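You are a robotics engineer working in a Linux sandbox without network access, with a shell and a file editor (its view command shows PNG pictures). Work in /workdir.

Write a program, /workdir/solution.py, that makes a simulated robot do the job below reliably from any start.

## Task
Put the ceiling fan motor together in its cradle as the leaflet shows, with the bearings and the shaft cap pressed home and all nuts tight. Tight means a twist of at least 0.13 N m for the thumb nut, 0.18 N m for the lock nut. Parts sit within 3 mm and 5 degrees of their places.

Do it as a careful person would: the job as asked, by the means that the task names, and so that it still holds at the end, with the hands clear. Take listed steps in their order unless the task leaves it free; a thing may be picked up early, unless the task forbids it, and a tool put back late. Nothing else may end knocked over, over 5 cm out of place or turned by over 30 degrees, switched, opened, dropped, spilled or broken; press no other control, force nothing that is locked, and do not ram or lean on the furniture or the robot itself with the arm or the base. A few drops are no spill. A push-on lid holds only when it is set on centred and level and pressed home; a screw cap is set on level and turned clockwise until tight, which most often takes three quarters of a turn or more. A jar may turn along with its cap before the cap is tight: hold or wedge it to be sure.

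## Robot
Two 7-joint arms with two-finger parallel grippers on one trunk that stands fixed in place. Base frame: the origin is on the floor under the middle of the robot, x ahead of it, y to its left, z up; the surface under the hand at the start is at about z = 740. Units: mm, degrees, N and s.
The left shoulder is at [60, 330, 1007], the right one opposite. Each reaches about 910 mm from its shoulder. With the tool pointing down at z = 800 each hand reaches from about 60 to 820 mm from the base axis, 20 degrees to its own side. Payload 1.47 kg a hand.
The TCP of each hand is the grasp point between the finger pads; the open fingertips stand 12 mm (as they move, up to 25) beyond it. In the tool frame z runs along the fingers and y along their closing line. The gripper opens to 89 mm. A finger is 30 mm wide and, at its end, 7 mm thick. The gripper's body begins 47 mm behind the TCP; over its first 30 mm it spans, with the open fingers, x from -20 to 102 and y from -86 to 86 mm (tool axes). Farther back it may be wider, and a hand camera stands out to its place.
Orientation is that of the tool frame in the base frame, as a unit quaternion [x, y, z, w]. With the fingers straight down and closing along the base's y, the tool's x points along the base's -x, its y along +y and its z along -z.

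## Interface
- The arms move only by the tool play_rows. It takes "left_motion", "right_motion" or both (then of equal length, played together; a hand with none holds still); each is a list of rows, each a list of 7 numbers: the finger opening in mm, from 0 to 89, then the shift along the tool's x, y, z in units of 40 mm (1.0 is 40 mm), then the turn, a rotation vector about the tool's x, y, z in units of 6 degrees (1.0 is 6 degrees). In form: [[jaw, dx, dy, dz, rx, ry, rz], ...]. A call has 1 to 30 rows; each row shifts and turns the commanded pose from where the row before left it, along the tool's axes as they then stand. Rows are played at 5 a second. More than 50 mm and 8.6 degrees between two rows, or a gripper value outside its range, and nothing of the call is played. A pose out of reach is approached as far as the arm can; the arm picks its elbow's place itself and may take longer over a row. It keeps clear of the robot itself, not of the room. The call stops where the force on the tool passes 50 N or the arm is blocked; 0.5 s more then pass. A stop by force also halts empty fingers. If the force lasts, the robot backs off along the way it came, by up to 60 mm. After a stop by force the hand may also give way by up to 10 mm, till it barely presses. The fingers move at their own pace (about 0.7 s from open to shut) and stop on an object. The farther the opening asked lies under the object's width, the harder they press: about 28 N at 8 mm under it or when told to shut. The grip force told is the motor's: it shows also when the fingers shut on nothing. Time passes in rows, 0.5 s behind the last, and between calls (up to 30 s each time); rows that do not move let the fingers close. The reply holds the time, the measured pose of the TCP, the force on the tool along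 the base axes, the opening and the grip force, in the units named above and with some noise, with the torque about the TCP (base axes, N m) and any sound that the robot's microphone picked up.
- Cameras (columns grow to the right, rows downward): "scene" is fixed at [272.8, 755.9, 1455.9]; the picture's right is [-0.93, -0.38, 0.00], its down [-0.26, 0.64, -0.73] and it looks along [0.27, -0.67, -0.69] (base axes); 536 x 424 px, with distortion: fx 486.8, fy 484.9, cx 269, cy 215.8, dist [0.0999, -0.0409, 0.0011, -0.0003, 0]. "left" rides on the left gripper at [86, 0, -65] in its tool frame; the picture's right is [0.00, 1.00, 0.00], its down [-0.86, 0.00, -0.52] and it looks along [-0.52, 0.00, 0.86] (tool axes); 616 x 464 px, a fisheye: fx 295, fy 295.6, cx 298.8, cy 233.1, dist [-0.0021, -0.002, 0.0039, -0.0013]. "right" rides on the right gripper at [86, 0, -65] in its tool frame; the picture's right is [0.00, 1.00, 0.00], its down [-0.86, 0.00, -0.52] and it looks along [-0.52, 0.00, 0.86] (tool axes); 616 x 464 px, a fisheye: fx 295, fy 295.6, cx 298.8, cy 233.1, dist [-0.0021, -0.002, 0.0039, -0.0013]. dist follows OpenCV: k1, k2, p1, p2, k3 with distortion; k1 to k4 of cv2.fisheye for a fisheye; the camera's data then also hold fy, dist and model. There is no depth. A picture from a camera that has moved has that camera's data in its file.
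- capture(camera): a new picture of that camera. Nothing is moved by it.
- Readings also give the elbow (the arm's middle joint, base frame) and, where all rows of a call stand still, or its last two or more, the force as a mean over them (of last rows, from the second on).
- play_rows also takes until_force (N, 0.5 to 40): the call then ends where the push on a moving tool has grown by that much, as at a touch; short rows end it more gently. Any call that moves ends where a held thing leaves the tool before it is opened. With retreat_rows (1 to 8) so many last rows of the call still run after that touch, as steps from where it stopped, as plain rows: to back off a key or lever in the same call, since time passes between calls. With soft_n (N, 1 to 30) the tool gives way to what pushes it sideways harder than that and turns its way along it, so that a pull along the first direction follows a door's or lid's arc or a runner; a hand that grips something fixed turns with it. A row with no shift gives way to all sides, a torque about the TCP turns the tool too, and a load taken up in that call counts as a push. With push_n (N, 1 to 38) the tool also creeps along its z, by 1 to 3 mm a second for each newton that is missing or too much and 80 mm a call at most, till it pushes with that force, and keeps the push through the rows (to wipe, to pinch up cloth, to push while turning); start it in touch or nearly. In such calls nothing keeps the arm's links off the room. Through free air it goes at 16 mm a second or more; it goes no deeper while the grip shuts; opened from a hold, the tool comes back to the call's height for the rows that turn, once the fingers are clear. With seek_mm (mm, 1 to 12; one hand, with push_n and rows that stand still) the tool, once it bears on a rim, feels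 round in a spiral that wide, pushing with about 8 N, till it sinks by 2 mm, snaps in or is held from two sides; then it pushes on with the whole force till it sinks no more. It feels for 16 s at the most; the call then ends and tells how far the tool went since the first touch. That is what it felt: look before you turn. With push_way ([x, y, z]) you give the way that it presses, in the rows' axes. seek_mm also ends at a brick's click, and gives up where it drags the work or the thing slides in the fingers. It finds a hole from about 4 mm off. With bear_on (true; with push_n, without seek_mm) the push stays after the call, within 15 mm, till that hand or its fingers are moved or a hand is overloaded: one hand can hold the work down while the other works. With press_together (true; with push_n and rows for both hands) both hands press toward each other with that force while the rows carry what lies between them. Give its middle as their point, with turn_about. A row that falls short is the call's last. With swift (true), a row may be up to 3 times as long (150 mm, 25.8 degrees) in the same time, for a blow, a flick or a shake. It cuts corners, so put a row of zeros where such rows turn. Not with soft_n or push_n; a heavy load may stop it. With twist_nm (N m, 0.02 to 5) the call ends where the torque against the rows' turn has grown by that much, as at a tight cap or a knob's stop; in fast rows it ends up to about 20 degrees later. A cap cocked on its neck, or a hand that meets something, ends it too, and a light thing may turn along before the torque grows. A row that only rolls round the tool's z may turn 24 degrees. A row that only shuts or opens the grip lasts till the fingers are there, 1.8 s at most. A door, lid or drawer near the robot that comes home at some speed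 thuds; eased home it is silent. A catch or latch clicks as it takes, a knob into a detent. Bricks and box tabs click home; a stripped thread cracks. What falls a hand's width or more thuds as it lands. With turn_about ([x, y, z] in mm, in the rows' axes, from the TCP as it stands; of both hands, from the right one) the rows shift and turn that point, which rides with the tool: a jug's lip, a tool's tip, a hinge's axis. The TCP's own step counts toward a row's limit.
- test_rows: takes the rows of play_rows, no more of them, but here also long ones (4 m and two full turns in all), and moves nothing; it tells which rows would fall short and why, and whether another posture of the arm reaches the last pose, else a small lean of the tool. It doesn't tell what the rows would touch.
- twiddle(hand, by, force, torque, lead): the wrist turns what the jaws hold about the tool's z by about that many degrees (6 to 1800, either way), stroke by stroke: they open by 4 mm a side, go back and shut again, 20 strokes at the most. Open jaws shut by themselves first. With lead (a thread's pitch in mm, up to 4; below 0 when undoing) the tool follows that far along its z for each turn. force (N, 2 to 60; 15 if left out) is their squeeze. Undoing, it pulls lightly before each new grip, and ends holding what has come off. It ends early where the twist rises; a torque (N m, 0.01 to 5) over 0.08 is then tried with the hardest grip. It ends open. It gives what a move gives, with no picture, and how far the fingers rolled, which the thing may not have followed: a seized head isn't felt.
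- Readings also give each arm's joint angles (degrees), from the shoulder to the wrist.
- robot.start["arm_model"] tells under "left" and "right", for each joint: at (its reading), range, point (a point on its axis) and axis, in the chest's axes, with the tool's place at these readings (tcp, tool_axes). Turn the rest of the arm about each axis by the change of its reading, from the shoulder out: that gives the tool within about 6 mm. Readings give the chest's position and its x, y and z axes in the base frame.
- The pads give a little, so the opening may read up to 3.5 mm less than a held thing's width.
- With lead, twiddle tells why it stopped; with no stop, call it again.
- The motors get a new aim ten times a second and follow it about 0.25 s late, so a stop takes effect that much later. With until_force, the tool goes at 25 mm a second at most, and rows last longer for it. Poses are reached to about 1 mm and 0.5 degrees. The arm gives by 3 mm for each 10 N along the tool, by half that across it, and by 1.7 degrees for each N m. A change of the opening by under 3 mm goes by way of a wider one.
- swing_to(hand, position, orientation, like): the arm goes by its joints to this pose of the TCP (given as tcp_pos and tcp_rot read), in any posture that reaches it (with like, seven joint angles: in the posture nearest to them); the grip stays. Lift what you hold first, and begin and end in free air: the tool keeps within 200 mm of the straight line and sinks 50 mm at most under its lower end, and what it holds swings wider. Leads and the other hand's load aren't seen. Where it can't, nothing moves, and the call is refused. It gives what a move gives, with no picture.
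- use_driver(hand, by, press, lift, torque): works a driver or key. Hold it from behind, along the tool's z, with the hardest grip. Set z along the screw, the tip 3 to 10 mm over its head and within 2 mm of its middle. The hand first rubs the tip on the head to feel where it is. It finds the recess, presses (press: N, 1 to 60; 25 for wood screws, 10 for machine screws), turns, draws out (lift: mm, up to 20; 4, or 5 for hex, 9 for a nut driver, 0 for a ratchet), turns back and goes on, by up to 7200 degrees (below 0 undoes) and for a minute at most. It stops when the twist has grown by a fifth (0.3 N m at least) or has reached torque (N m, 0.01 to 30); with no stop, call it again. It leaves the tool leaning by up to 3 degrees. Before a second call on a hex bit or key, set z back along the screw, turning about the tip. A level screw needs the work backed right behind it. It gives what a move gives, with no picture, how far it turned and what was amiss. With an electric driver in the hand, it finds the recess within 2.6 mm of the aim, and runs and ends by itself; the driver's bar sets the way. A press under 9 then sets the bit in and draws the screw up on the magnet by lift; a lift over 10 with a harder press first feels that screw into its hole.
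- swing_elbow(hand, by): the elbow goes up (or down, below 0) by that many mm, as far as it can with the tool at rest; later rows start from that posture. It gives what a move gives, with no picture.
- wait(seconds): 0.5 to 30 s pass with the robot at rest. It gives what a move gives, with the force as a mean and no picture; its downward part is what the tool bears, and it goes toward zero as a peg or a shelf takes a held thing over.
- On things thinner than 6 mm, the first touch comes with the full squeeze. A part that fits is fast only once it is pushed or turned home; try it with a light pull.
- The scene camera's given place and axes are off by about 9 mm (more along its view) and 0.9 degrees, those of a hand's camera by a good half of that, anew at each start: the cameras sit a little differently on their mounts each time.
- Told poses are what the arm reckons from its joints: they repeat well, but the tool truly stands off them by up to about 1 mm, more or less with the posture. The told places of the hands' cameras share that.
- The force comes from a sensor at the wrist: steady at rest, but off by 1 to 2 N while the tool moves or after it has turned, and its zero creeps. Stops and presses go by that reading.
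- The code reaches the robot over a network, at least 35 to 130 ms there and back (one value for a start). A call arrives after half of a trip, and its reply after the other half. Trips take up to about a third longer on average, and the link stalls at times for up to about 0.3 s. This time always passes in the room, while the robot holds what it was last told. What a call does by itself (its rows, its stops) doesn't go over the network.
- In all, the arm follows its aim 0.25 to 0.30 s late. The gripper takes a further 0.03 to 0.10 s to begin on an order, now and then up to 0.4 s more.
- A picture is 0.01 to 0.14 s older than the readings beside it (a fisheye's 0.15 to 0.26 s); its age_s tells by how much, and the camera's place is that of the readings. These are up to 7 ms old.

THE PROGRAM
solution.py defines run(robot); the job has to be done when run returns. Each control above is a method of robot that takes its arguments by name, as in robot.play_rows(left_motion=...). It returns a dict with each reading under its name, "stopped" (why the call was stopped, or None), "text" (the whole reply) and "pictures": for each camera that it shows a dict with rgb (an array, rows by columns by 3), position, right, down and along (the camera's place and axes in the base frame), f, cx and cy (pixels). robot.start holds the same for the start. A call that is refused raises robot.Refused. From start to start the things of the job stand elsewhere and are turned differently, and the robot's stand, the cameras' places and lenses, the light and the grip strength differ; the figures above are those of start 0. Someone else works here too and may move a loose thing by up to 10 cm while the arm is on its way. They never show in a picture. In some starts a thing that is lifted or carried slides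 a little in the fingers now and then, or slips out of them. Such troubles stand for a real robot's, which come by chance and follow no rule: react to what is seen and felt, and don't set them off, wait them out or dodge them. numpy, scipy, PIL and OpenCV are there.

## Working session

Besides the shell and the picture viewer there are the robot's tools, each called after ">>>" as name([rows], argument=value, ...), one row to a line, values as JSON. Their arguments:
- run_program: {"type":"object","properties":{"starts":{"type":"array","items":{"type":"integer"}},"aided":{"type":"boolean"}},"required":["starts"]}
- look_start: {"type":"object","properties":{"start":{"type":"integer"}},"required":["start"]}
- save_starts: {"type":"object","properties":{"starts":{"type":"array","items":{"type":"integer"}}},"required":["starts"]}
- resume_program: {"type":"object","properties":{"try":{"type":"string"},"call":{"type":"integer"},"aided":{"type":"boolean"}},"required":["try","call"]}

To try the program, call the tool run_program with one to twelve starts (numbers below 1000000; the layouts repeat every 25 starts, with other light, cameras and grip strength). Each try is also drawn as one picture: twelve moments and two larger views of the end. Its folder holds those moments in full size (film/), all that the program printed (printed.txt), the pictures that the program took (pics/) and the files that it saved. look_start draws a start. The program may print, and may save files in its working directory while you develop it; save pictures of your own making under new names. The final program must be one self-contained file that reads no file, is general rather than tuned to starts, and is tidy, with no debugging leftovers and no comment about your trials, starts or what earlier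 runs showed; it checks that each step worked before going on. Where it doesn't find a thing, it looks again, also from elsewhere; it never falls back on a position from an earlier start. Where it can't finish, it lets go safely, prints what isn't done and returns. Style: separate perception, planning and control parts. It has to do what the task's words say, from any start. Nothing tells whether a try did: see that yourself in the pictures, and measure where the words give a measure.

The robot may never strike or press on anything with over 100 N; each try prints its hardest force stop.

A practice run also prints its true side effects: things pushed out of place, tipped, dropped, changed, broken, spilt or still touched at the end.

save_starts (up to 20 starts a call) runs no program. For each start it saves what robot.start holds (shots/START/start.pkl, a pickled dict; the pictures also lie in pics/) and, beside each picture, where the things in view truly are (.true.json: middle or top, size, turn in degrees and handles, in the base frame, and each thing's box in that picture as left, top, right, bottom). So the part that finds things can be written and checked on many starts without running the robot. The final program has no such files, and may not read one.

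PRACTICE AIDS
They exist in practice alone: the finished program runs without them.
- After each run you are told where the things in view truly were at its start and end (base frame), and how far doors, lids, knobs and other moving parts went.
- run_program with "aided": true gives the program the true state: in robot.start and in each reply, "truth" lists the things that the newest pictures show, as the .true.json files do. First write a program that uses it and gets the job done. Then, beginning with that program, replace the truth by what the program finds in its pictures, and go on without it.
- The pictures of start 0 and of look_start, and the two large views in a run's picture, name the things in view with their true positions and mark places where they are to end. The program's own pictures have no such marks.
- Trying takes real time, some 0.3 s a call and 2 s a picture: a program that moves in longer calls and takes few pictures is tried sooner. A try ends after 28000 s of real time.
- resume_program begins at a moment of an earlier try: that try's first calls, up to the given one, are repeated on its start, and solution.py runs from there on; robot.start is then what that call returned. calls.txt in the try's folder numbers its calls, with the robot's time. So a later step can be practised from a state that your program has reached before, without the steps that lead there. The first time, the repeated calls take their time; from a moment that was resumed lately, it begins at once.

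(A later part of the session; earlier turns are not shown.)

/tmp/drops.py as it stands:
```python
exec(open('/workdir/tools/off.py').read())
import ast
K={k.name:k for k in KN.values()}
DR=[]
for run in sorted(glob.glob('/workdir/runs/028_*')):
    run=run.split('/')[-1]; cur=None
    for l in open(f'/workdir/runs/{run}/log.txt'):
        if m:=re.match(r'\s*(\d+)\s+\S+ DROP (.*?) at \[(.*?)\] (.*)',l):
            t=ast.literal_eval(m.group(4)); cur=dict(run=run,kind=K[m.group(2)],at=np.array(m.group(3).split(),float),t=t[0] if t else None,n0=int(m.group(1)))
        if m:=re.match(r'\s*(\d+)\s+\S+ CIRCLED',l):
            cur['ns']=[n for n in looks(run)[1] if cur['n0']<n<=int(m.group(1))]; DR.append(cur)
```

```bash
cd /workdir; cat src/22_find.py src/24_track.py src/40_arm.py
```

```text
# ======================================================================================
# Perception: finding the parts on the table
# ======================================================================================

WORKSPACE = ((250.0, 950.0), (-580.0, 580.0))


@dataclass(eq=False)
class Part:
    """A part as last seen: how well it matched the pictures, from 0 to 1, and which hand looked at it closely."""
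    kind: Kind
    pose: np.ndarray
    merit: float = 0.0
    witness: str = ""

    @property
    def body(self):
        return Body(self.kind.shape, self.pose)

    @property
    def place(self):
        return place_of(self.pose)

    @property
    def centre(self):
        return transform(self.pose, self.kind.middle * Z)

    @property
    def surface(self):
        return transform(self.pose, self.kind.shape.surface)

    @property
    def askew(self):
        return tilt_of(self.pose) > 3

    @property
    def toppled(self):
        return tilt_of(self.pose) > 45


def likeness(colours, name):
    """From 0 to 1: how well sampled colours fit a named one."""
    low, high = np.array(COLOURS[name], np.float32).T
    excess = np.maximum(np.maximum(low - colours, colours - high), 0) / np.float32((0.02, 0.02, 0.15))
    return np.exp(-0.5 * (excess * excess).sum(-1))


def paint_match(body, views, others=()):
    values = [np.zeros(1)]
    for radius, z, name in body.shape.paint:
        points = transform(body.pose, circle_points(radius, z)[0])
        for view in views:
            seen = points[view.shows(points, [body, *others])]
            if len(seen):
                values.append(likeness(sample(view.colour, view.project(seen)), name))
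    return float(np.concatenate(values).mean())


def merit(body, views, others=()):
    return support(body, views, others) * (0.5 + 0.5 * paint_match(body, views, others))


def table_cells(region, pitch):
    xs, ys = (np.arange(low, high, pitch) for low, high in region)
    return np.stack(np.meshgrid(xs, ys, [0.0], indexing="ij"), -1)[:, :, 0]


def pooled(views, images, points):
    """The sum of what the views' images hold at these points, and how many of the views can tell."""
    total = np.zeros((2, *points.shape[:-1]), np.float32)
    for view, image in zip(views, images):
        pixels = view.project(points)
        tells = view.frames(pixels) * sample(view.free, pixels) * (np.linalg.norm(points - view.eye, axis=-1) < VIEW_RANGE)
        total += sample(image, pixels) * tells, tells
    return total


def bare_table(view):
    """The pixels of the wide, smooth stretches that have the table's colour."""
    smooth = cv2.dilate(np.linalg.norm(view.field, axis=2), np.ones((3, 3))) < 0.45
    labels = ndimage.label(smooth & (likeness(view.colour, "table") > 0.3) & (view.free > 0.5))[0]
    areas = np.bincount(labels.ravel())
    areas[0] = 0
    return cv2.morphologyEx(np.float32(areas[labels] > 0.03 * labels.size), cv2.MORPH_CLOSE, np.ones((5, 5)))


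class ColourMaps:
    """The mean look of level planes over a region of the table, from several views."""
    PITCH = 3.0

    def __init__(self, views, region):
        self.views, self.cells, self.planes = views, table_cells(region, self.PITCH), {}

    def ring(self, radius, z, name):
        """For each cell, how much a ring about it looks like the named colour."""
        if (z, name) not in self.planes:
            self.planes[z, name] = pooled(self.views, [likeness(view.colour, name) for view in self.views], self.cells + z * Z)
        ticks = np.arange(-(radius // self.PITCH) - 1, radius // self.PITCH + 2) * self.PITCH
        kernel = np.clip(1 - abs(np.hypot(ticks[:, None], ticks) - radius) / self.PITCH, 0, 1)
        like, tells = (cv2.filter2D(plane, -1, kernel / kernel.sum()) for plane in self.planes[z, name])
        return like / (tells + 0.1)

    def peaks(self, kind, floor, count):
        paint = np.mean([self.ring(radius, floor + z, name) for radius, z, name in kind.shape.paint], axis=0)
        _, z, name = kind.shape.paint[0]
        around = kind.radius + 9
        score = paint * (0.1 + self.ring(around, TABLE, "table")) * (1.1 - self.ring(around, floor + z, name)) ** 2
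        tops = (score == ndimage.maximum_filter(score, 9)) & (score > 0.06)
        return self.cells[tops][np.argsort(-score[tops])[:count]] + floor * Z


def good_views(views, point, count=5):
    """The views that show a point best: near ones that have it in the clear."""
    clear = [v for v in views if v.shows(point + grid(12, 12)).all() and np.linalg.norm(v.eye - point) < VIEW_RANGE]
    return sorted(clear, key=lambda view: np.linalg.norm(view.eye - point))[:count]


def settle(kind, pose, views, reach, others=(), any_yaw=False):
    """The upright part that the views show within reach of a pose."""
    offsets = grid(reach, min(np.linalg.norm(view.eye - place_of(pose)) for view in views) / 260)
    yaws = np.arange(0, kind.period, 200 / kind.radius) if any_yaw else []
    tries = yaws if any_yaw and kind is TERMINAL else [0]
    body = max((sweep(Body(kind.shape, pose @ upright(0, 0, 0, yaw)), views, offsets, others) for yaw in tries),
               key=lambda result: result[1])[0]
    if len(yaws):
        body = best_yaw(body, views[:3], yaws, others)
    body = fit(body, views, ON_TABLE, others, (2, 1.5, 1.5))
    return Part(kind, body.pose, merit(body, views, others))


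def candidates(kind, maps):
    found = []
    for floor in kind.floors:
        for point in maps.peaks(kind, floor, 3 if kind.radius > 30 else 9):
            if views := good_views(maps.views, point + kind.shape.paint[0][1] * Z):
                found.append(settle(kind, frame(point), views, 5 + kind.radius / 8, any_yaw=True))
    return sorted(found, key=lambda part: -part.merit)


def find_parts(views, wanted, known=(), region=WORKSPACE, least=0.25):
    """The best matches for a list of kinds, that keep clear of each other and of the known parts."""
    maps, found = ColourMaps(views, region), []
    for part in sorted((c for kind in dict.fromkeys(wanted) for c in candidates(kind, maps)), key=lambda c: -c.merit):
        vacant = sum(kind is part.kind for kind in wanted) > sum(other.kind is part.kind for other in found)
        apart = all(span(part.place, other.place) > 0.7 * (part.kind.radius + other.kind.radius)
                    for other in [*found, *known])
        if vacant and apart and part.merit > least:
            found.append(part)
    return found


class Relief:
    """An upper bound of the height of whatever stands on the table, the known parts left out.

    A point is free where a view sees bare table behind it. What no view sees past is taken
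    to rise away from the robot as the leaning leaflets do.
    """
    PITCH = 5.0
    REGION = ((150.0, 1100.0), (-700.0, 700.0))
    LEVELS = (0, 15, 30, 50, 75, 105, 140)

    def __init__(self, views, parts):
        cells = table_cells(self.REGION, self.PITCH)
        heights, masks = np.full(cells.shape[:2], 300.0), [bare_table(view) for view in views]
        for level in self.LEVELS[::-1]:
            bare, tells = pooled(views, masks, cells + (TABLE + level) * Z)
            heights[(bare > 0.15 * tells) & (bare > 0.6)] = level
        offsets = [np.linalg.norm(cells - part.centre * (1, 1, 0), axis=2) for part in parts]
        for part, offset in zip(parts, offsets):
            heights[offset < part.kind.radius + 14 + part.toppled * part.kind.middle] = 0
        xs = cells[:, 0, 0]
        heights[xs < WORKSPACE[0][0] + 40] = 0
        heights = ndimage.grey_opening(heights, 3)
        foot = xs[np.argmax((xs > 700) & (ndimage.minimum_filter1d((heights > 0).mean(1), 9, origin=-4) > 0.45))]
        covered = ndimage.binary_closing((heights[abs(xs - foot - 100) < 85] > 0).mean(0) > 0.4, np.ones(7))
        heights[np.ix_(xs >= foot, covered)] = 300
        for row in range(1, len(heights)):
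            heights[row] = np.minimum(heights[row], heights[row - 1] + 2.4 * self.PITCH + 20 * (heights[row - 1] == 0))
        for part, offset in zip(parts, offsets):
            if part.kind is STATOR and part.place[2] > TABLE + 5:
                heights[offset < 44] = 20
        self.heights, self.widened = heights, {}

    def tops(self, points, margin):
        """The greatest height within a margin of each point; very low over bare table."""
        if margin not in self.widened:
            ticks = np.arange(-int(margin / self.PITCH) - 1, int(margin / self.PITCH) + 2) * self.PITCH
            wide = ndimage.maximum_filter(self.heights, footprint=np.hypot(ticks[:, None], ticks) <= margin)
            self.widened[margin] = np.where(wide > 0, TABLE + wide, -1e3)
        cells = np.rint((points[..., :2] - np.array(self.REGION)[:, 0]) / self.PITCH).astype(int)
        rows, columns = np.moveaxis(np.clip(cells, 0, np.array(self.heights.shape) - 1), -1, 0)
        return self.widened[margin][rows, columns]


# ======================================================================================
# Perception: close looks at a part, on the table, in the hand and in the assembly
# ======================================================================================

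LEVEL = [slide(X, 3), slide(Y, 3), slide(Z, 0.7), swivel(Z, 3)]
ASKEW = [slide(X, 3), slide(Y, 3), slide(Z, 1), swivel(X, 1), swivel(Y, 1), swivel(Z, 2)]


def refit(part, views, others, reach, freedoms):
    """The pose of a part that has at most slid a little. One that lies askew may also have rocked."""
    body = sweep(part.body, views, grid(reach, reach / 10), others)[0]
    if part.askew:
        return fit(body, views, ASKEW, others, pivot=transform(body.pose, part.kind.middle * Z)).pose
    if part.kind.period and len(views) > 1:
        body = best_yaw(body, views, np.arange(-9, 10), others)
    return fit(body, views, freedoms, others, (2, 1.5, 1.5)).pose


def recognise(part, views, others, reach=6):
    """The part seen anew near its last place, turned as nearly like before as it can be."""
    if part.askew:
        pose = refit(part, views, others, reach, ASKEW)
        return Part(part.kind, pose, support(Body(part.kind.shape, pose), views, others))
    seen = settle(part.kind, part.pose, views, reach, others, any_yaw=True)
    if part.kind.period:
        change = yaw_of(seen.pose) - yaw_of(part.pose)
        seen.pose = seen.pose @ upright(0, 0, 0, wrap(change, part.kind.period) - change)
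    return seen


def sharpen(part, views, others):
    """The pose of a part from two or more near views, which also tell its height."""
    return refit(part, views, others, 5, LEVEL)


def grip_seen(kind, grip, view):
    """A held part's pose in the tool frame as the hand's camera shows it, and how well. A slide has to be evident."""
    tool = view.hand.pose
    closing, pivot = tool[:3, 1], transform(tool, (0, 0, fingertip(kind.hold.width) - 4))
    freedoms = [slide(Z, 3), slide(np.cross(closing, Z), 0.3), slide(closing, 0.3), swivel(closing, 2)]
    sideways, body = grid(2.4, 0.3, (closing,)), Body(kind.shape, tool @ grip)
    stayed, slid = (fit(sweep(body, [view], offsets)[0], [view], freedoms, pivot=pivot)
                    for offsets in (sideways, (sideways + grid(9, 0.4, (Z,))[:, None]).reshape(-1, 3)))
    body = slid if support(slid, [view]) > support(stayed, [view]) + 0.06 else stayed
    return inverse(tool) @ body.pose, support(body, [view])


def shaft_tip(stator):
    return Body(SHAFT_TIP_SHAPE, stator.pose @ upright(0, 0, STATOR.height))


def stator_seen(stator, foot, views, others):
    """The stator's pose, leaning from its foot to where the views show the tip of its shaft."""
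    tip = Body(SHAFT_TIP_SHAPE, frame(foot + STATOR.height * Z))
    tip = fit(sweep(tip, views, grid(9, 0.5), others)[0], views, LEVEL[:3], others, (2, 1.5, 1.5))
    lean = np.degrees(np.cross(Z, unit(place_of(tip.pose) - foot)))
    return turned(upright(*foot, yaw_of(stator.pose)), lean, foot)


def inspect(part, views, others):
    """A part that has been let go, as the views show it near where it should be."""
    body = Body(part.kind.shape, sharpen(part, views, others))
    return Part(part.kind, body.pose, merit(body, views, others))


# ======================================================================================
# Control: one arm
# ======================================================================================

class Setback(Exception):
    """A step has not gone as planned."""


class Missing(Setback):
    """A part is not where it was thought to be."""


class Lost(Setback):
    """A part has been searched for in vain."""


def rows_along(poses, jaw, stride):
    """Rows of even length, at most stride mm and 8 degrees each, through a chain of poses."""
    legs = [(place_of(b) - place_of(a), rotation_vector(b[:3, :3] @ a[:3, :3].T)) for a, b in zip(poses, poses[1:])]
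    lengths = [max(np.linalg.norm(shift) / stride, np.linalg.norm(turn) / 8, 1e-6) for shift, turn in legs]
    ends, rows, last = np.cumsum(lengths), [], poses[0]
    for time in np.linspace(0, ends[-1], int(np.ceil(ends[-1])) + 1)[1:]:
        leg = min(np.searchsorted(ends, time), len(legs) - 1)
        shift, turn = np.array(legs[leg]) * (1 - (ends[leg] - time) / lengths[leg])
        pose = frame(place_of(poses[leg]) + shift, rotation(turn) @ poses[leg][:3, :3])
        step, last = inverse(last) @ pose, pose
        rows.append([jaw, *place_of(step) / 40, *rotation_vector(step) / 6])
    return rows


def gap(pose, goal, point=(0, 0, 0)):
    """How far a point that rides with the tool is from its goal, and how far the tool is turned from it."""
    return (np.linalg.norm(transform(pose, point) - transform(goal, point)),
            np.linalg.norm(rotation_vector(inverse(pose) @ goal)))


class Arm:
    """Moves one arm from its measured pose, and keeps its last readings."""
    COMPLIANCE = 0.5

    def __init__(self, robot, side):
        self.robot, self.side = robot, side
        self.mount, self.held_width, self.sounds = np.eye(4), None, []
        self.read(robot.start)
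        self.jaw = min(self.opening, 89)

    def read(self, reply):
        position, quaternion = reply[self.side + "_tcp_pos"], reply[self.side + "_tcp_rot"]
        self.pose = frame(position, Rotation.from_quat(quaternion).as_matrix())
        self.opening, self.force = reply[self.side + "_opening"], np.array(reply[self.side + "_force"])
        self.joints = np.array(reply[self.side + "_joint angles"])
        self.stopped, self.text = reply["stopped"] or "", reply["text"]
        self.sounds += re.findall(r"\b(snap|pop)\b", self.text)
        if self.held_width and self.opening < 0.6 * self.held_width:
            self.held_width = None
            raise Missing("the part slipped out of the fingers")

    def call(self, control, **arguments):
        try:
            self.read(getattr(self.robot, control)(**arguments))
        except self.robot.Refused as refusal:
            raise Setback(f"{control} was refused: {refusal}") from refusal

    def play(self, rows, **options):
        for first in range(0, len(rows), 30):
            motion = np.array(rows[first:first + 30], float).tolist()
            self.call("play_rows", **{self.side + "_motion": motion}, **options)
            if self.stopped or "out of reach" in self.text:
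                break

    def still(self, count):
        return [[self.jaw, 0, 0, 0, 0, 0, 0]] * count

    def look(self):
        """A view from the hand's camera, once the arm is at rest."""
        self.call("wait", seconds=0.5)
        picture = self.robot.capture(camera=self.side)["pictures"][self.side]
        return View(picture, self.mount, Body(hand_shape(self.opening), self.pose))

    def swing(self, pose, joints):
        self.call("swing_to", hand=self.side, position=place_of(pose).tolist(),
                  orientation=Rotation.from_matrix(pose[:3, :3]).as_quat().tolist(), like=joints.tolist())

    def follow(self, poses, stride=None):
        """Goes through the poses in free air."""
        self.play(rows_along([self.pose, *poses], self.jaw, stride or (20 if self.held_width else 35)) + self.still(1))
        distance, angle = gap(self.pose, poses[-1])
        if distance > 9 or angle > 4:
            raise Setback(f"the {self.side} arm fell short by {distance:.0f} mm: {self.stopped or 'out of reach'}")

    def move(self, pose, stride=None):
        self.follow([pose], stride)

    def settle(self, pose, point=(0, 0, 0), tolerance=0.5):
        """Goes to a near pose and works off what the arm stands off it, as felt at a point of the tool."""
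        for _ in range(4):
            here = transform(self.pose, point)
            shift, turn = transform(pose, point) - here, rotation_vector(pose[:3, :3] @ self.pose[:3, :3].T)
            turn *= np.linalg.norm(turn) > tolerance + 0.15
            if np.linalg.norm(shift * (1, 1, 0.4)) < tolerance and not turn.any():
                break
            share = 1 if np.linalg.norm(shift) > 2.5 else 0.7
            goal = shifted(turned(self.pose, share * turn, here), share * shift)
            self.play(rows_along([self.pose, goal], self.jaw, 8) + self.still(1))

    def touch(self, pose, force=4, stride=2):
        """Goes toward a pose until it meets something; tells whether it did."""
        self.play(rows_along([self.pose, pose], self.jaw, stride), until_force=force)
        return bool(self.stopped)

    def press(self, force, rows=None, **options):
        """Pushes straight down, through the rows if any are given."""
        self.play(rows or self.still(8), push_n=force, push_way=(-Z @ self.pose[:3, :3]).tolist(), **options)

    def ease_off(self):
        """Takes back a push, so that the hand stays where it is when it lets go."""
        level = self.pose[2, 3]
        for _ in range(4):
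            if self.force[2] < 2.5 or self.pose[2, 3] > level + 0.7:
                break
            self.play(rows_along([self.pose, raised(self.pose, self.COMPLIANCE * self.force[2])], self.jaw, 8))

    def open(self, opening):
        self.jaw, self.held_width = min(opening, 89), None
        self.play(self.still(2))

    def grasp(self, width):
        """Shuts the fingers on a thing of that width."""
        self.open(0)
        if abs(self.opening - width) > 2.5:
            found = self.opening
            self.open(width + APPROACH_PLAY)
            raise Missing(f"the fingers shut to {found:.1f} mm instead of {width:.1f} mm")
        self.held_width = width

    def roll(self, angle, advance=0.0, **options):
        """Rolls about the tool's z, clockwise as seen from above, and advances along it."""
        count = int(abs(angle) / 20.01) + 1
        self.play(self.still(1) + [[self.jaw, 0, 0, advance / 40 / count, 0, 0, angle / 6 / count]] * count, **options)

    def twiddle(self, angle, torque, pitch):
        """Turns the nut between the fingers; tells whether it resisted with that torque."""
        self.held_width = None
        self.call("twiddle", hand=self.side, by=angle, torque=torque, lead=pitch)
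        self.jaw = self.opening
        return "rose to the torque" in self.text
```

```bash
cd /workdir; cat src/30_plan.py
```

```text
# ======================================================================================
# Planning: reach, room, grasps and routes
# ======================================================================================

APPROACH_PLAY = 16
RELEASE_PLAY = 9
LOOK_RISE = 60
YAWS = np.arange(0, 360, 15.0)


class Kinematics:
    """An arm's joints, solved with the elbow near the upright plane through the shoulder."""
    EASE = np.array([1, 1, 0.2, 1, 1, 1, 1])

    def __init__(self, model, chest):
        self.zero, self.limits = np.array(model["at"]), np.array(model["range"])
        self.points = transform(chest, model["point"])
        self.axes = unit(np.array(model["axis"]) @ chest[:3, :3].T)
        axes = Rotation.from_matrix(np.array(model["tool_axes"]).T).as_matrix()
        self.tool, self.shoulder = chest @ frame(model["tcp"], axes), self.points[0]
        self.length = np.linalg.norm(np.diff(self.points[[0, 3, 4]], axis=0), axis=1).sum()

    def forward(self, joints):
        """The tool's pose, and each joint's point and axis."""
        pose, points, axes = np.eye(4), [], []
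        for point, axis, angle in zip(self.points, self.axes, joints - self.zero):
            points.append(pose[:3, :3] @ point + pose[:3, 3])
            axes.append(pose[:3, :3] @ axis)
            pose = pose @ turned(np.eye(4), axis * angle, point)
        return pose @ self.tool, np.array(points), np.array(axes)

    def easy_yaw(self, place):
        """The hand's yaw at a place that leaves the last joint in the middle of its range."""
        return bearing(place - self.shoulder) + 180

    def inward(self, pose):
        return unit((self.shoulder - place_of(pose)) * (1, 1, 0))

    def roll(self, pose):
        return wrap(hand_yaw(pose) - self.easy_yaw(place_of(pose)))

    def solve(self, pose):
        """Joint angles for a tool pose and the mm of reach left over, or None."""
        goal = place_of(pose)
        if np.linalg.norm(goal - 247 * pose[:3, 2] - self.shoulder) > self.length + 80:
            return None
        joints = np.array([bearing(goal - self.shoulder) * self.axes[0, 2], 20, 0, 90, 0, 70,
                           -self.roll(pose) * self.axes[6] @ self.tool[:3, 2]])
        for _ in range(25):
            tool, points, axes = self.forward(joints)
            error = np.r_[(goal - place_of(tool)) / 300, cv2.Rodrigues(pose[:3, :3] @ tool[:3, :3].T)[0].ravel()]
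            if np.linalg.norm(error) < 2e-3:
                spare = self.length - np.linalg.norm(points[4] - self.shoulder)
                return (joints, spare) if self.leeway(joints) > 0 else None
            jacobian = np.c_[np.cross(axes, place_of(tool) - points) / 300, axes].T * self.EASE
            damping = 1e-4 + 0.05 * min(error @ error, 1)
            joints += np.degrees(self.EASE * (np.linalg.solve(jacobian @ jacobian.T + damping * np.eye(6), error) @ jacobian))
        return None

    def leeway(self, joints):
        return min((joints - self.limits[:, 0]).min(), (self.limits[:, 1] - joints).min())

    def strain(self, pose, reserve=7):
        """A cost for a stretched or folded arm and a straight or far rolled wrist; infinite out of reach."""
        joints, spare = self.solve(pose) or (None, 0)
        if spare < reserve or self.leeway(joints) < 7:
            return np.inf
        excesses = np.maximum([35 - spare, joints[3] - 145, 25 - joints[5]], 0)
        return excesses @ excesses / 400 + (joints[6] / 150) ** 4

    def eased(self, pose):
        """A pose in free air, leaning a little if the arm would have to stretch for it."""
        axis = np.cross(Z, self.inward(pose))
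        leaning = (turned(pose, axis * angle, place_of(pose)) for angle in (0, 1.5, 3, 5))
        return next((other for other in leaning if (self.solve(other) or (None, 0))[1] > 7), pose)


class Room:
    """What the hands have to keep clear of: the relief and the parts."""
    CROWDING = ((20, 0.0), (14, 0.3), (9, 0.8), (5, 2.0), (2.5, 5.0), (0.5, 12.0))

    def __init__(self, relief, parts):
        self.relief, self.parts = relief, parts

    def columns(self, without):
        """Upright tubes (x, y, bore, radius, top) that enclose the parts."""
        found = []
        for part in self.parts:
            if part in without:
                continue
            if part.askew:
                points, centre = part.surface, part.centre
                found.append((*centre[:2], 0, np.hypot(*(points - centre).T[:2]).max(), points[:, 2].max()))
            else:
                for x, y, bore, radius, top in (solid.column() for solid in part.kind.shape.solids):
                    x, y, top = transform(part.pose, (x, y, top))
                    found.append((x, y, bore, radius, top))
        return found

    def lift(self, points, beside, above, without=()):
        """How far clouds of points must rise to keep the margins beside and above everything."""
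        tops = self.relief.tops(points, beside)
        low, high = points.reshape(-1, 3).min(0), points.reshape(-1, 3).max(0)
        for x, y, bore, radius, top in self.columns(without):
            reach = radius + beside
            if top + above > low[2] and low[0] - reach < x < high[0] + reach and low[1] - reach < y < high[1] + reach:
                distance = np.hypot(points[..., 0] - x, points[..., 1] - y)
                tops = np.maximum(tops, np.where((distance < reach) & (distance >= bore - beside), top, -1e3))
        return np.maximum((tops + above - points[..., 2]).max(-1), 0)

    def crowding(self, tool, opening, without=()):
        """A cost for how near the hand comes to anything; infinite if it would touch."""
        points = transform(tool, hand_points(round(opening), 7))
        return next((cost for margin, cost in self.CROWDING if self.lift(points, margin, 1.5, without) == 0), np.inf)


def grip_on(hold, yaw, lean):
    """The tool's pose in the frame of the part it holds. A leaning hand takes it with its lower corner."""
    turn = pointing_down(yaw, lean)
    behind = 10 - 0.15 * lean if lean else 15
    corner = behind * heading(yaw) + max(hold.contact - behind * np.tan(np.radians(lean)), hold.lowest) * Z
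    return frame(corner - turn @ (-15, 0, fingertip(hold.width)) + hold.aside * turn[:, 1], turn)


def lowest(points):
    return points[:, 2].min()


def righting_grip(part, closing, width, lean):
    """The best (cost, hand, turn) for taking a toppled part along a closing line and with a lean.

    hand is the tool's pose in the part's frame, and turn the part's rotation once the hand has
    leant over to set it up. A part that stands on its head only gets onto its side that way.
    """
    kind, tip = part.kind, fingertip(width)
    across = unit(np.cross(Z, closing))
    taking = np.array([across, closing, np.cross(across, closing)]).T @ rotation(Y * lean)
    turn = min((pointing_down(0, other) @ taking.T @ part.pose[:3, :3] for other in range(-30, 58, 5)), key=tilt_of)
    short, care = tilt_of(turn), min(kind.height, 25) / 60
    if tilt_of(part.pose) > 135:
        short, care = max(short - 100, 0), 0.3
    barrel = kind.shape.solids[-1].middle_line()
    corners = np.array(list(product((-15, 15), (-width / 2 - 8, width / 2 + 8), [tip])))
    floor, found = max(lowest(part.surface), TABLE) + 2, [(np.inf, None, None)]
    for aside, spare in product((0, -4, 4, -8, 8, -11, 11), (0, 2, 4, 7)):
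        tool = frame(transform(part.pose, barrel.mean(0)) - taking @ (aside, 0, tip), taking)
        depth = min((floor - lowest(transform(tool, corners))) / taking[2, 2], 12) - spare
        hand = inverse(part.pose) @ shifted(tool, depth * taking[:, 2])
        x, _, z = transform(inverse(hand), barrel).T
        held = np.sum((abs(x) < 14) & (z < tip - 1.5) & (z > tip - 25))
        fall = max(lowest(kind.shape.surface @ turn.T) - lowest(transform(hand, corners) @ turn.T) + 2, 0)
        if held >= 5:
            found.append(((short ** 2 / 10 + fall ** 2) * care ** 2 + 20 / held, hand, turn))
    return min(found, key=lambda grip: grip[0])


def righting_grips(part):
    """The (cost, hand, turn, width) of the grips that would set a toppled part up."""
    widths = TERMINAL_WIDTHS if part.kind is TERMINAL else dict.fromkeys(YAWS[::2], part.kind.hold.width)
    for (yaw, width), lean in product(widths.items(), (-30, -20, -10, 0, 25, 35, 45, 55)):
        closing = part.pose[:3, :3] @ heading(yaw)
        if abs(closing[2]) < (0.45 if part.kind is TERMINAL else 0.14):
            cost, hand, turn = righting_grip(part, closing, width, lean)
            if cost < 15:
                yield cost, hand, turn, width


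def burden(opening, part=None, grip=None):
    """Points on the hand and on what it holds, in the tool frame."""
    points = hand_points(round(opening), 14)
    return np.vstack([points, transform(grip, part.kind.shape.surface)]) if part else points


@dataclass
class Transfer:
    """A way to move a part: the hand, its pose in the part's frame, its opening, and the part's pose in its goal's frame."""
    side: str
    hand: np.ndarray
    width: float
    spin: np.ndarray
    cost: float


class Planner:
    def __init__(self, kinematics, room):
        self.kinematics, self.room = kinematics, room

    def cost(self, side, tool, opening, rise, without=()):
        """The cost of a hand standing at a pose that it comes down to from higher up."""
        arm = self.kinematics[side]
        across = -tool[1, 3] * SIDES[side]
        if across > 210:
            return np.inf
        strain = arm.strain(raised(tool, rise)) + max(0, across - 60) / 100
        if strain < np.inf and span(place_of(tool), arm.shoulder) < 500:
            strain += arm.strain(tool)
        return strain + (self.room.crowding(tool, opening, without) if strain < np.inf else 0)

    def taking_cost(self, side, part, hand, width):
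        tool = part.pose @ hand
        if lowest(transform(tool, burden(width))) < TABLE + 1:
            return np.inf
        return self.cost(side, tool, width + APPROACH_PLAY, LOOK_RISE + 8, [part]) + 8 * abs(tool[2, 1])

    def transfers(self, part, goal, stop, leans):
        """The ways to take a part to a goal pose with one hand, the best first. It is let go at the height stop."""
        kind, ways = part.kind, []
        hold, release = kind.hold, raised(goal, stop - goal[2, 3] + 2)
        hover = float(self.room.lift(transform(release, kind.shape.surface), 10, 22, [part]))
        turns = np.arange(0, 360, kind.period) if kind.period else YAWS
        for side in self.kinematics:
            for lean in leans:
                hands = [grip_on(hold, yaw, lean) for yaw in hold.yaws or YAWS]
                if kind.hold.aside:
                    hands += [shifted(hand, -2 * hold.aside * hand[:3, 1]) for hand in hands]
                endings = {}
                for index, hand in enumerate(hands):
                    start = self.taking_cost(side, part, hand, hold.width)
                    for turn in turns if start < np.inf else ():
                        key = (index >= len(YAWS), round(hand_yaw(hand) + turn) % 360)
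                        tool = release @ upright(0, 0, 0, turn) @ hand
                        if key not in endings:
                            endings[key] = self.cost(side, tool, hold.width + RELEASE_PLAY, hover, [part])
                        rolled = abs(self.kinematics[side].roll(tool) - self.kinematics[side].roll(part.pose @ hand))
                        cost = start + endings[key] + rolled / 200 + lean / (6 if hold.aside else 20)
                        if cost < np.inf:
                            ways.append(Transfer(side, hand, hold.width, upright(0, 0, 0, turn), cost))
        return sorted(ways, key=lambda way: way.cost)

    def rightings(self, part, goal):
        """The ways to take a toppled part to a goal on the table and to turn it up on the way, the best first."""
        ways = []
        for (cost, hand, turn, width), (side, arm) in product(righting_grips(part), self.kinematics.items()):
            start = cost + self.taking_cost(side, part, hand, width)
            points = burden(width, part, inverse(hand))
            for yaw in arm.easy_yaw(place_of(goal)) + np.arange(-135, 136, 45) if start < np.inf else ():
                tool = frame(place_of(goal), rotation(Z * yaw) @ turn) @ hand
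                tool = raised(tool, TABLE - lowest(transform(tool, points)))
                total = start + self.cost(side, raised(tool, 3), width + RELEASE_PLAY, 40, [part])
                total += abs(arm.roll(tool) - arm.roll(part.pose @ hand)) / 200
                if total < np.inf:
                    ways.append(Transfer(side, hand, width, inverse(goal) @ tool @ inverse(hand), total))
        return sorted(ways, key=lambda way: way.cost)

    def open_places(self, part):
        """Poses on the table where a part would stand in the clear and within easy reach, the best first."""
        spots = table_cells(((420, 701), (-400, 401)), 20).reshape(-1, 3) + TABLE * Z
        spots = spots[np.argsort(np.linalg.norm(spots - 0.7 * part.place - 0.3 * np.array([500, 0, TABLE]), axis=1))]
        spots = spots[np.linalg.norm(spots - part.place, axis=1) > 30]
        return [upright(*spot, yaw_of(part.pose)) for margin in (50, 25, 10)
                for spot in spots[self.room.lift(spots[:, None], part.kind.radius + margin, 0, [part]) == 0][:3]]

    def stances(self, pose, hold, without):
        """The (cost, side, tool pose) in which a hand can work on a part that stays in place, the best first."""
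        tools = [pose @ grip_on(hold, yaw, lean) for yaw in YAWS for lean in hold.leans]
        found = [(self.cost(side, tool, hold.width, LOOK_RISE, without), side, tool)
                 for side in self.kinematics for tool in tools]
        return sorted((stance for stance in found if stance[0] < np.inf), key=lambda stance: stance[0])

    def stroke(self, side, tool, outward=None):
        """The longest clockwise roll that a hand has room for at a tool's place: its first pose, its angle and its cost.

        If a bearing is given, the camera keeps to that side.
        """
        arm, place = self.kinematics[side], place_of(tool)
        yaws = arm.easy_yaw(place) + np.arange(-150, 151, 10)
        if outward is not None:
            yaws = yaws[abs(wrap(yaws + 180 - outward)) <= 70]
        yaws = [yaw for yaw in yaws if arm.strain(frame(place, pointing_down(yaw)), 2) < np.inf]
        run = max(np.split(yaws, np.flatnonzero(np.diff(yaws) > 11) + 1), key=len)[-23:]
        if len(run) < 6:
            return tool, 0, np.inf
        first, angle = frame(place, pointing_down(run[-1])), run[-1] - run[0]
        return first, angle, arm.strain(first, 2) + 200 / angle

    def brakes(self, carrier):
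        """The (cost, side, bearing, tool pose) in which shut fingers can bear on the carrier's rim, the best first."""
        found = []
        for side, sign in SIDES.items():
            for angle in sign * np.array([113, 103, 123, 93, 133]):
                along = -heading(angle) * np.sin(np.radians(60)) - Z * np.cos(np.radians(60))
                across = sign * np.cross(heading(angle), Z)
                closing = np.cross(along, across)
                tips = carrier.place + 45 * heading(angle) + 3 * Z + 7 * closing * np.sign(closing[2])
                tool = frame(tips - fingertip(0) * along, np.array([across, closing, along]).T)
                cost = self.cost(side, tool, 0, LOOK_RISE, [carrier]) + abs(abs(angle) - 113) / 50
                found.append((cost, side, angle, tool))
        return sorted((brake for brake in found if brake[0] < np.inf), key=lambda brake: brake[0])

    def clear_of_all(self, tool, points):
        """The tool's pose raised until the points can move sideways over what is near."""
        return raised(tool, float(self.room.lift(transform(tool, points), 14, 15)))

    def lookouts(self, side, hover, points, worth):
        """Two poses to the left and right of a hovering one, or a little higher, that are worth most as viewpoints."""
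        yaw, best = hand_yaw(hover), []
        for sign in (1, -1):
            choices = [(0, hover)]
            for ahead, aside in product((0, 35, 70), (30, 55, 85, 115)):
                offset = ahead * heading(yaw) + sign * aside * heading(yaw + 90)
                clouds = transform(hover, points) + np.linspace(0, 1, 7)[:, None, None] * offset
                rise = self.room.lift(clouds, 10, 10).max()
                tool = shifted(hover, offset + rise * Z)
                if rise < 45 and self.kinematics[side].strain(tool) < np.inf:
                    choices.append((worth(tool) / (1 + (np.linalg.norm(offset) + 3 * rise) / 150), tool))
            best.append(max(choices, key=lambda choice: choice[0])[1])
        return best

    def viewpoints(self, side, camera, point, size):
        """Poses of the open hand from which its camera sees a thing at a point from near, and from up to four sides."""
        arm, mount, found = self.kinematics[side], transform(inverse(camera.hand.pose), camera.eye), []
        for angle in arm.easy_yaw(point) + np.array([135, 45, -45, -135]):
            choices = [(np.inf, None)]
            for away, roll, lean in product((90, 40), (0, -45, 45, -90, 90), (0, 15, 31, 45)):
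                turn = pointing_down(arm.easy_yaw(point) + roll, lean)
                eye = point + (away + size) * heading(angle) + (125 + 1.5 * size) * Z
                tool = self.clear_of_all(frame(eye - turn @ mount, turn), burden(89))
                view = camera.seen_from(tool, 89)
                if view.shows(point + grid(size + 8, (size + 8) / 2)).all() and lowest(transform(tool, burden(89))) > TABLE + 35:
                    choices.append((arm.strain(raised(tool, 40)) + (view.eye[2] - eye[2] - away) / 30, tool))
            found.append(min(choices, key=lambda choice: choice[0]))
        return [tool for cost, tool in found if cost < np.inf]

    def route(self, side, start, goal, points, floor, without=()):
        """Poses from above the start to above the goal, as low as floor and the room allow; None if there is none."""
        arm, middle = self.kinematics[side], (place_of(start) + place_of(goal)) / 2
        across = np.cross(unit((place_of(goal) - place_of(start)) * (1, 1, 0)), Z)
        vias = [middle + offset * across for offset in (0, 70, -70, 150, -150, 240, -240)]
        vias.append((middle + arm.shoulder * 0.4) / 1.4)
        routes = [self.heights(self.sweep_path(side, start, via, goal), points, floor, without) for via in vias]
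        for poses in sorted(routes, key=route_cost):
            if all(arm.solve(arm.eased(pose)) for pose in poses[::-2]):
                return [arm.eased(pose) for pose in poses]
        return None

    def sweep_path(self, side, start, via, goal):
        """A level curve through a point, along which the wrist rolls within its range."""
        arm, a, b = self.kinematics[side], place_of(start), place_of(goal)
        yaws = [hand_yaw(start), hand_yaw(goal)]
        slants = [rotation(-Z * yaw) @ pose[:3, :3] for yaw, pose in zip(yaws, (start, goal))]
        yaws = [arm.easy_yaw(place_of(pose)) + arm.roll(pose) for pose in (start, goal)]
        slant = rotation_vector(slants[1] @ slants[0].T)
        count = int(max((span(a, via) + span(via, b)) / 15, abs(yaws[1] - yaws[0]) / 7, np.linalg.norm(slant) / 5)) + 2
        return [frame(a + t * (b - a) + 4 * t * (1 - t) * (via - (a + b) / 2) * (1, 1, 0),
                      rotation(Z * (yaws[0] + t * (yaws[1] - yaws[0]))) @ rotation(t * slant) @ slants[0])
                for t in np.linspace(0, 1, count)]

    def heights(self, poses, points, floor, without):
        clouds = np.array([transform(pose, points) for pose in poses])
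        places = np.array([place_of(pose) for pose in poses])
        run = np.r_[0, np.cumsum(np.linalg.norm(np.diff(places[:, :2], axis=0), axis=1) + 2)]
        sunk = np.maximum(clouds[..., 2].min(1) - TABLE - 20, 0)
        clouds[..., 2] -= sunk[:, None]
        least = places[:, 2] - sunk + self.room.lift(clouds, 16, 14, without)
        level = places[:, 2] - clouds[..., 2].min(1) - sunk + floor
        least = np.maximum(least, np.minimum(level, np.minimum(places[0, 2] + 20 + run, places[-1, 2] + run[-1] - run)))
        least[[0, -1]] = np.maximum(least, places[:, 2])[[0, -1]]
        least = (least - 1.2 * np.maximum(abs(run[:, None] - run) - 20, 0)).max(1)
        return [raised(pose, z - pose[2, 3]) for pose, z in zip(poses, least)]


def route_cost(poses):
    places = np.array([place_of(pose) for pose in poses])
    steps = np.linalg.norm(np.diff(places, axis=0), axis=1)
    return steps.sum() + (steps * (places[1:, 2] - TABLE)).sum() / 150


def seat_pose(seat, reference, height):
    """A part's pose at a height over its seat, from the pose of the part it is placed by."""
    up = reference[:3, 2]
    place = transform(reference, (*seat.at, 0)) + up / up[2] * (TABLE + height - reference[2, 3])
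    return upright(*place, CARRIER_YAW if seat.kind is CARRIER else yaw_of(reference))


def way_down(seat, goal, mouth):
    """A part's poses on its way down: past the mouth of its seat or the shaft's tip, and a little beyond its goal."""
    corners = [(mouth, seat.entry + 6), (mouth, seat.entry - 8), (place_of(goal), seat.rest + 18)]
    corners = corners[:3 if seat.entry - seat.rest > 28 else 1] + [(corners[-1][0], seat.rest - 4)]
    places = [np.array([*at[:2], goal[2, 3] + height - seat.rest]) for at, height in corners]
    legs = [np.linspace(a, b, 2 + int((a[2] - b[2]) / 40))[1:] for a, b in zip(places, places[1:])]
    return [frame(place, goal[:3, :3]) for place in np.vstack([places[0], *legs])]
```

```bash
cd /workdir; cat tools/build.py tools/x_right.py tools/off.py tools/ed.py; cat /tmp/a6.py; ls tools runs | head -120; nproc; free -g; df -h . | tail -1
```

```text
"""build.py [final] [stop=N] [resume=RUN:STEP]"""
import sys,glob,zlib,base64,pickle
o=dict(a.split('=') for a in sys.argv[1:] if '=' in a)
s=''.join(open(f).read() for f in sorted(glob.glob('/workdir/src/[0-9]*.py')))
if 'exp' in o: s+=open(o['exp']).read()
if 'final' not in sys.argv:
    R=''
    if 'resume' in o:
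        run,step=o['resume'].split(':'); b=open(glob.glob(f'/workdir/runs/{run}*/state{step}.pkl')[0],'rb').read(); R=base64.b64encode(zlib.compress(b)).decode(); print('resume at call',pickle.loads(b)['n'])
    s+='\n_STOP=%d\n_RESUME=%r\n'%(int(o.get('stop',99)),R)+open('/workdir/tools/harness.py').read()
compile(s,'solution.py','exec'); open('/workdir/solution.py','w').write(s); print(len(s.split('\n')),'lines')


def _drop(cell, arm, hover, rng, lo=0.0, hi=0.8):
    load = cell.loads[arm.side]
    route = cell.planner.route(arm.side, arm.pose, hover, cell.burden(arm), TABLE + 20)
    rows = rows_along([arm.pose, *route], 0, 20); cut = int(len(rows) * rng.uniform(lo, hi)); w = arm.held_width
    rows = rows[:cut] + [[w + 7, *r[1:]] for r in rows[cut:cut + 3]]
    arm.held_width = None; arm.jaw = w + 7; arm.play(rows + arm.still(3)); arm.open(0)
    _L('DROP', load.part.kind.name, 'at', place_of(arm.pose @ load.grip))


def run(robot):
    cell = Cell(robot); cell.get_acquainted(); base = cell.assembled(BASE)
    rng = np.random.default_rng(int(abs(cell.loose[0].place[0]) * 100))
    for kind in [THUMB] + list(rng.permutation([CAPACITOR, TERMINAL, CAP, LOCK]))[:3]:
        try:
            seat = [s for s in SEATS if s.kind is kind][0]
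            goal = seat_pose(seat, base.pose, seat.rest)
            found = sorted([(w, p) for p in cell.at_hand(kind) for w in cell.planner.transfers(p, goal, TABLE + seat.stop, kind.hold.leans)], key=lambda c: c[0].cost)
            if not found: continue
            way, part = found[0]; arm = cell.engage(way.side); cell.pick(arm, part, way)
            hover = cell.planner.clear_of_all(seat_pose(seat, base.pose, seat.entry) @ way.spin @ way.hand, cell.burden(arm))
            _drop(cell, arm, hover, rng, 0.1, 0.45)
        except Setback as s:
            print(kind.name, 'before:', s)
        for attempt in range(2):
            try:
                cell.withdraw(); cell.forget_handled()
                while len(cell.at_hand(kind)) < cell.still_needed().count(kind): cell.search(kind)
                tilts = [round(tilt_of(p.pose)) for p in cell.at_hand(kind)]
                for part in cell.at_hand(kind):
                    if part.toppled: cell.set_up(part)
                print(kind.name, 'found', max(tilts), 'now', _T(kind, cell.at_hand(kind)[-1].place)); break
            except Setback as s:
                print(kind.name, s)
    cell.withdraw()
"""offline helpers: loads the src files into this namespace"""
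import glob,json,os,sys,time,pickle
sys.path.insert(0,'/workdir/tools')
for f in sorted(glob.glob('/workdir/src/[0-9]*.py')): exec(compile(open(f).read(),f,'exec'))
from mont import mont,lab
import lay
np.set_printoptions(suppress=True,linewidth=200,precision=2)
CAM=frame((86,0,-65),np.array([[0,1,0],[-.8563,0,-.5165],[-.5165,0,.8563]]).T)
def pic(f):
    p=json.load(open(f+'.json')); p['rgb']=cv2.imread(f+'.png')[...,::-1]; return p
def view(f,mount=None,opening=89):
    p=pic(f); told=frame(p['position'],np.array([p['right'],p['down'],p['along']]).T)
    v=View(p,np.eye(4) if mount is None else mount,Body(hand_shape(opening),told@inverse(CAM))); v.f=f; return v
def files(run,side='*'):
    return [f[:-4] for f in sorted(glob.glob(f'/workdir/runs/{run}/pics/*_{side}.png')) if 'scene' not in f and '/000_' not in f]
def overlay(v,bodies,others=(),size=400,gamma=0.75,pad=0.6,col=(0,255,0)):
    P=np.vstack([v.project(v.edges(b,[o for o in [*others,*bodies] if o is not b])[0]) for b in bodies]); im=cv2.imread(v.f+'.png')
    if len(P)==0: return cv2.resize(im,(size,size))
    m=(P.min(0)+P.max(0))/2; h=(P.max(0)-P.min(0)).max()*pad+6; s=size/2/h
    T=np.array([[s,0,size/2-s*m[0]],[0,s,size/2-s*m[1]]]); im=cv2.warpAffine(im,T,(size,size),flags=cv2.INTER_CUBIC)
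    im=np.clip(255*(im/255.)**gamma,0,255).astype(np.uint8)
    for q in P: cv2.circle(im,tuple(np.int32((T@np.r_[q,1])*16)),14,col,-1,cv2.LINE_AA,4)
    return im
SH={'rotor ring':RING_SHAPE,'wound fan stator':STATOR_SHAPE,'top cover':COVER_SHAPE,'capacitor carrier':CARRIER_SHAPE,'round capacitor':CAPACITOR_SHAPE,'terminal block':TERMINAL_SHAPE,'canopy':CANOPY_SHAPE,'thumb nut':THUMB_SHAPE,'red bearing':RED_SHAPE,'blue bearing':BLUE_SHAPE,'lock nut':LOCK_SHAPE,'shaft cap':CAP_SHAPE,'bottom cover':BASE_SHAPE}
def true_body(t):
    c=np.array(t['centre']); y=t['yaw']; n=t['name']
    if n in('bottom cover','top cover'): y=y+90; c=c-9.5*heading(y)
    if n=='capacitor carrier': y=y+180
    return Body(SH[n],upright(c[0],c[1],t['foot_top_z'][0],y))
def truth(n):
    T={(t['name'],tuple(t['centre'])):t for t in lay.truth(n%25)}
    for f in glob.glob('/workdir/runs/023_start*/truth.json'):
        if int(f.split('start')[1].split('/')[0])%25==n%25: T.update({(t['name'],tuple(t['centre'])):t for t in json.load(open(f))})
    return [t for t in T.values() if t['name'] in SH]
KN={'rotor ring':RING,'wound fan stator':STATOR,'top cover':COVER,'capacitor carrier':CARRIER,'round capacitor':CAPACITOR,'terminal block':TERMINAL,'canopy':CANOPY,'thumb nut':THUMB,'red bearing':RED,'blue bearing':BLUE,'lock nut':LOCK,'shaft cap':CAP,'bottom cover':BASE}
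import lib0
CHEST=frame((0,0,1007))
KIN={s:Kinematics(lib0.MODEL[s],CHEST) for s in('left','right')}
@lru_cache(None)
def looks(run):
    d=[x for x in glob.glob(f'/workdir/runs/{run}*') if '_' not in run or x.endswith(run)][0]; L=pickle.load(open(d+'/looks.pkl','rb'))
    fs=sorted([f[:-4] for f in glob.glob(d+'/pics/*.png') if '/000_' not in f and 'scene' not in f],key=lambda f:int(f.split('/')[-1].split('_')[0]))
    for l,f in zip(L,fs[-len(L):] if len(fs)>len(L) else fs): l['f']=f
    return d,{l['n']:l for l in L}
def lview(run,n,mount=None):
    d,L=looks(run); l=L[n]; f=l['f']
    v=View(pic(f),l['mount'] if mount is None else mount,Body(hand_shape(l['opening']),l['pose'])); v.f=f; v.truth=l['truth']; v.n=n; return v
def tb(v,kind,near=None):
    c=[t for t in v.truth if KN.get(t['name']) is kind]
    if near is not None: c.sort(key=lambda t:span(t['centre'],near))
    return true_body(c[0]) if c else None
def P(p): return '(%.1f %.1f %.1f y%.1f t%.1f)' % (*p[:3, 3], yaw_of(p), tilt_of(p))
"""edit helper: R(file_prefix, old, new)"""
import glob
def R(pre,a,b):
    f=glob.glob(f'/workdir/src/{pre}*.py')[0] if pre[0].isdigit() else '/workdir/'+pre
    s=open(f).read(); assert s.count(a)==1,(pre,s.count(a),a[:80]); open(f,'w').write(s.replace(a,b))
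def D(pre,start,end,new):
    """replace from start up to (not including) end"""
    f=glob.glob(f'/workdir/src/{pre}*.py')[0] if pre[0].isdigit() else '/workdir/'+pre
    s=open(f).read(); assert s.count(start)==1,(pre,s.count(start),start); i=s.index(start); j=s.index(end,i+1) if end else len(s)
    open(f,'w').write(s[:i]+new+s[j:])
exec(open('/tmp/drops.py').read())
from multiprocessing import Pool
cv2.setNumThreads(1)
def one(i):
    x=DR[i]; t=x['t']; k=x['kind']; vs=[lview(x['run'],n) for n in x['ns']]; c=np.array(t['centre'],float); t0=time.process_time()
    base=tb(vs[0],BASE) or Body(BASE_SHAPE,pickle.load(open(f"/workdir/runs/{x['run']}/state0.pkl",'rb'))['built'][0][1])
    w=90 if k is STATOR else 30
    sp=spots_like(k,vs,((c[0]-w-k.radius-30,c[0]+w+k.radius+30),(c[1]-w-k.radius-30,c[1]+w+k.radius+30)),[])
    sp=sorted([s for s in sp if span(s[1],c)<w],key=lambda s:-s[0])
    if not sp: return '%d %s t%d NO SPOT'%(i,k.name[:8],t['tilt']),None
    p=lying_at(k,sp[0][1],vs,[base]); cc=transform(p.pose,k.height/2*Z)
    s='%d %s t%d: spot %.2f %s/%d -> t%.0f m%.2f err %s %.0fs'%(i,k.name[:8],t['tilt'],sp[0][0],np.round(sp[0][1]-p.centre).astype(int),len(sp),tilt_of(p.pose),p.merit,np.round(cc-c).astype(int),time.process_time()-t0)
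    bad=abs(tilt_of(p.pose)-t['tilt'])>8 or np.linalg.norm(cc-c)>4
    return s+(' <<<' if bad else ''),lab(overlay(vs[1],[p.body],size=190,pad=.75),'%d t%d/%d'%(i,t['tilt'],tilt_of(p.pose)))
sel=[i for i,x in enumerate(DR) if x['t'] and x['ns'] and (x['t']['tilt']>2 or x['t']['foot_top_z'][0]>742 or i in(8,9,3,4)) and i not in (7,33,50,24)]
if len(sys.argv)>1: sel=[i for i in sel if DR[i]['kind'].name[:4] in sys.argv[1:] or str(i) in sys.argv[1:]]
with Pool(2) as pool: res=pool.map(one,sel,1)
for s,_ in sorted(res,key=lambda r:r[0].split()[1]): print(s)
mont([im for _,im in res if im is not None],8)
runs:
003_start6
004_start0
005_start0
006_start0
007_start0
008_start0
009_start0
010_start0
011_start0
012_start0
013_start0
014_start0
015_start0
016_start0
017_start0
018_start0
019_start0
020_start0
021_start0
022_start100
022_start101
022_start102
022_start103
022_start104
022_start105
022_start106
022_start107
022_start108
022_start109
022_start110
022_start111
023_start112
023_start113
023_start114
023_start115
023_start116
023_start117
023_start118
023_start119
024_start1
024_start13
025_start1
025_start13
025_start2
025_start6
025_start9
026_start2
027_start200
027_start203
027_start204
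027_start205
027_start212
027_start213
027_start215
027_start216
027_start223
027_start224
028_start301
028_start303
028_start307
028_start308
028_start311
028_start314
028_start319
028_start323
029_start401
029_start402
029_start405
029_start407
029_start410
029_start416
029_start417
029_start421
029_start423
029_start424
030_start500
030_start504
030_start508
030_start512
030_start518
030_start523

tools:
build.py
circ.py
ed.py
exp.py
geo.py
harness.py
last.sh
lay.py
lib0.py
mont.py
off.py
seg.sh
tune.py
x_drop.py
x_right.py
2
               total        used        free      shared  buff/cache   available
Mem:               3           0           3           0           0           3
Swap:              0           0           0
/dev/vda        252G  5.1G   77G   7% /
```

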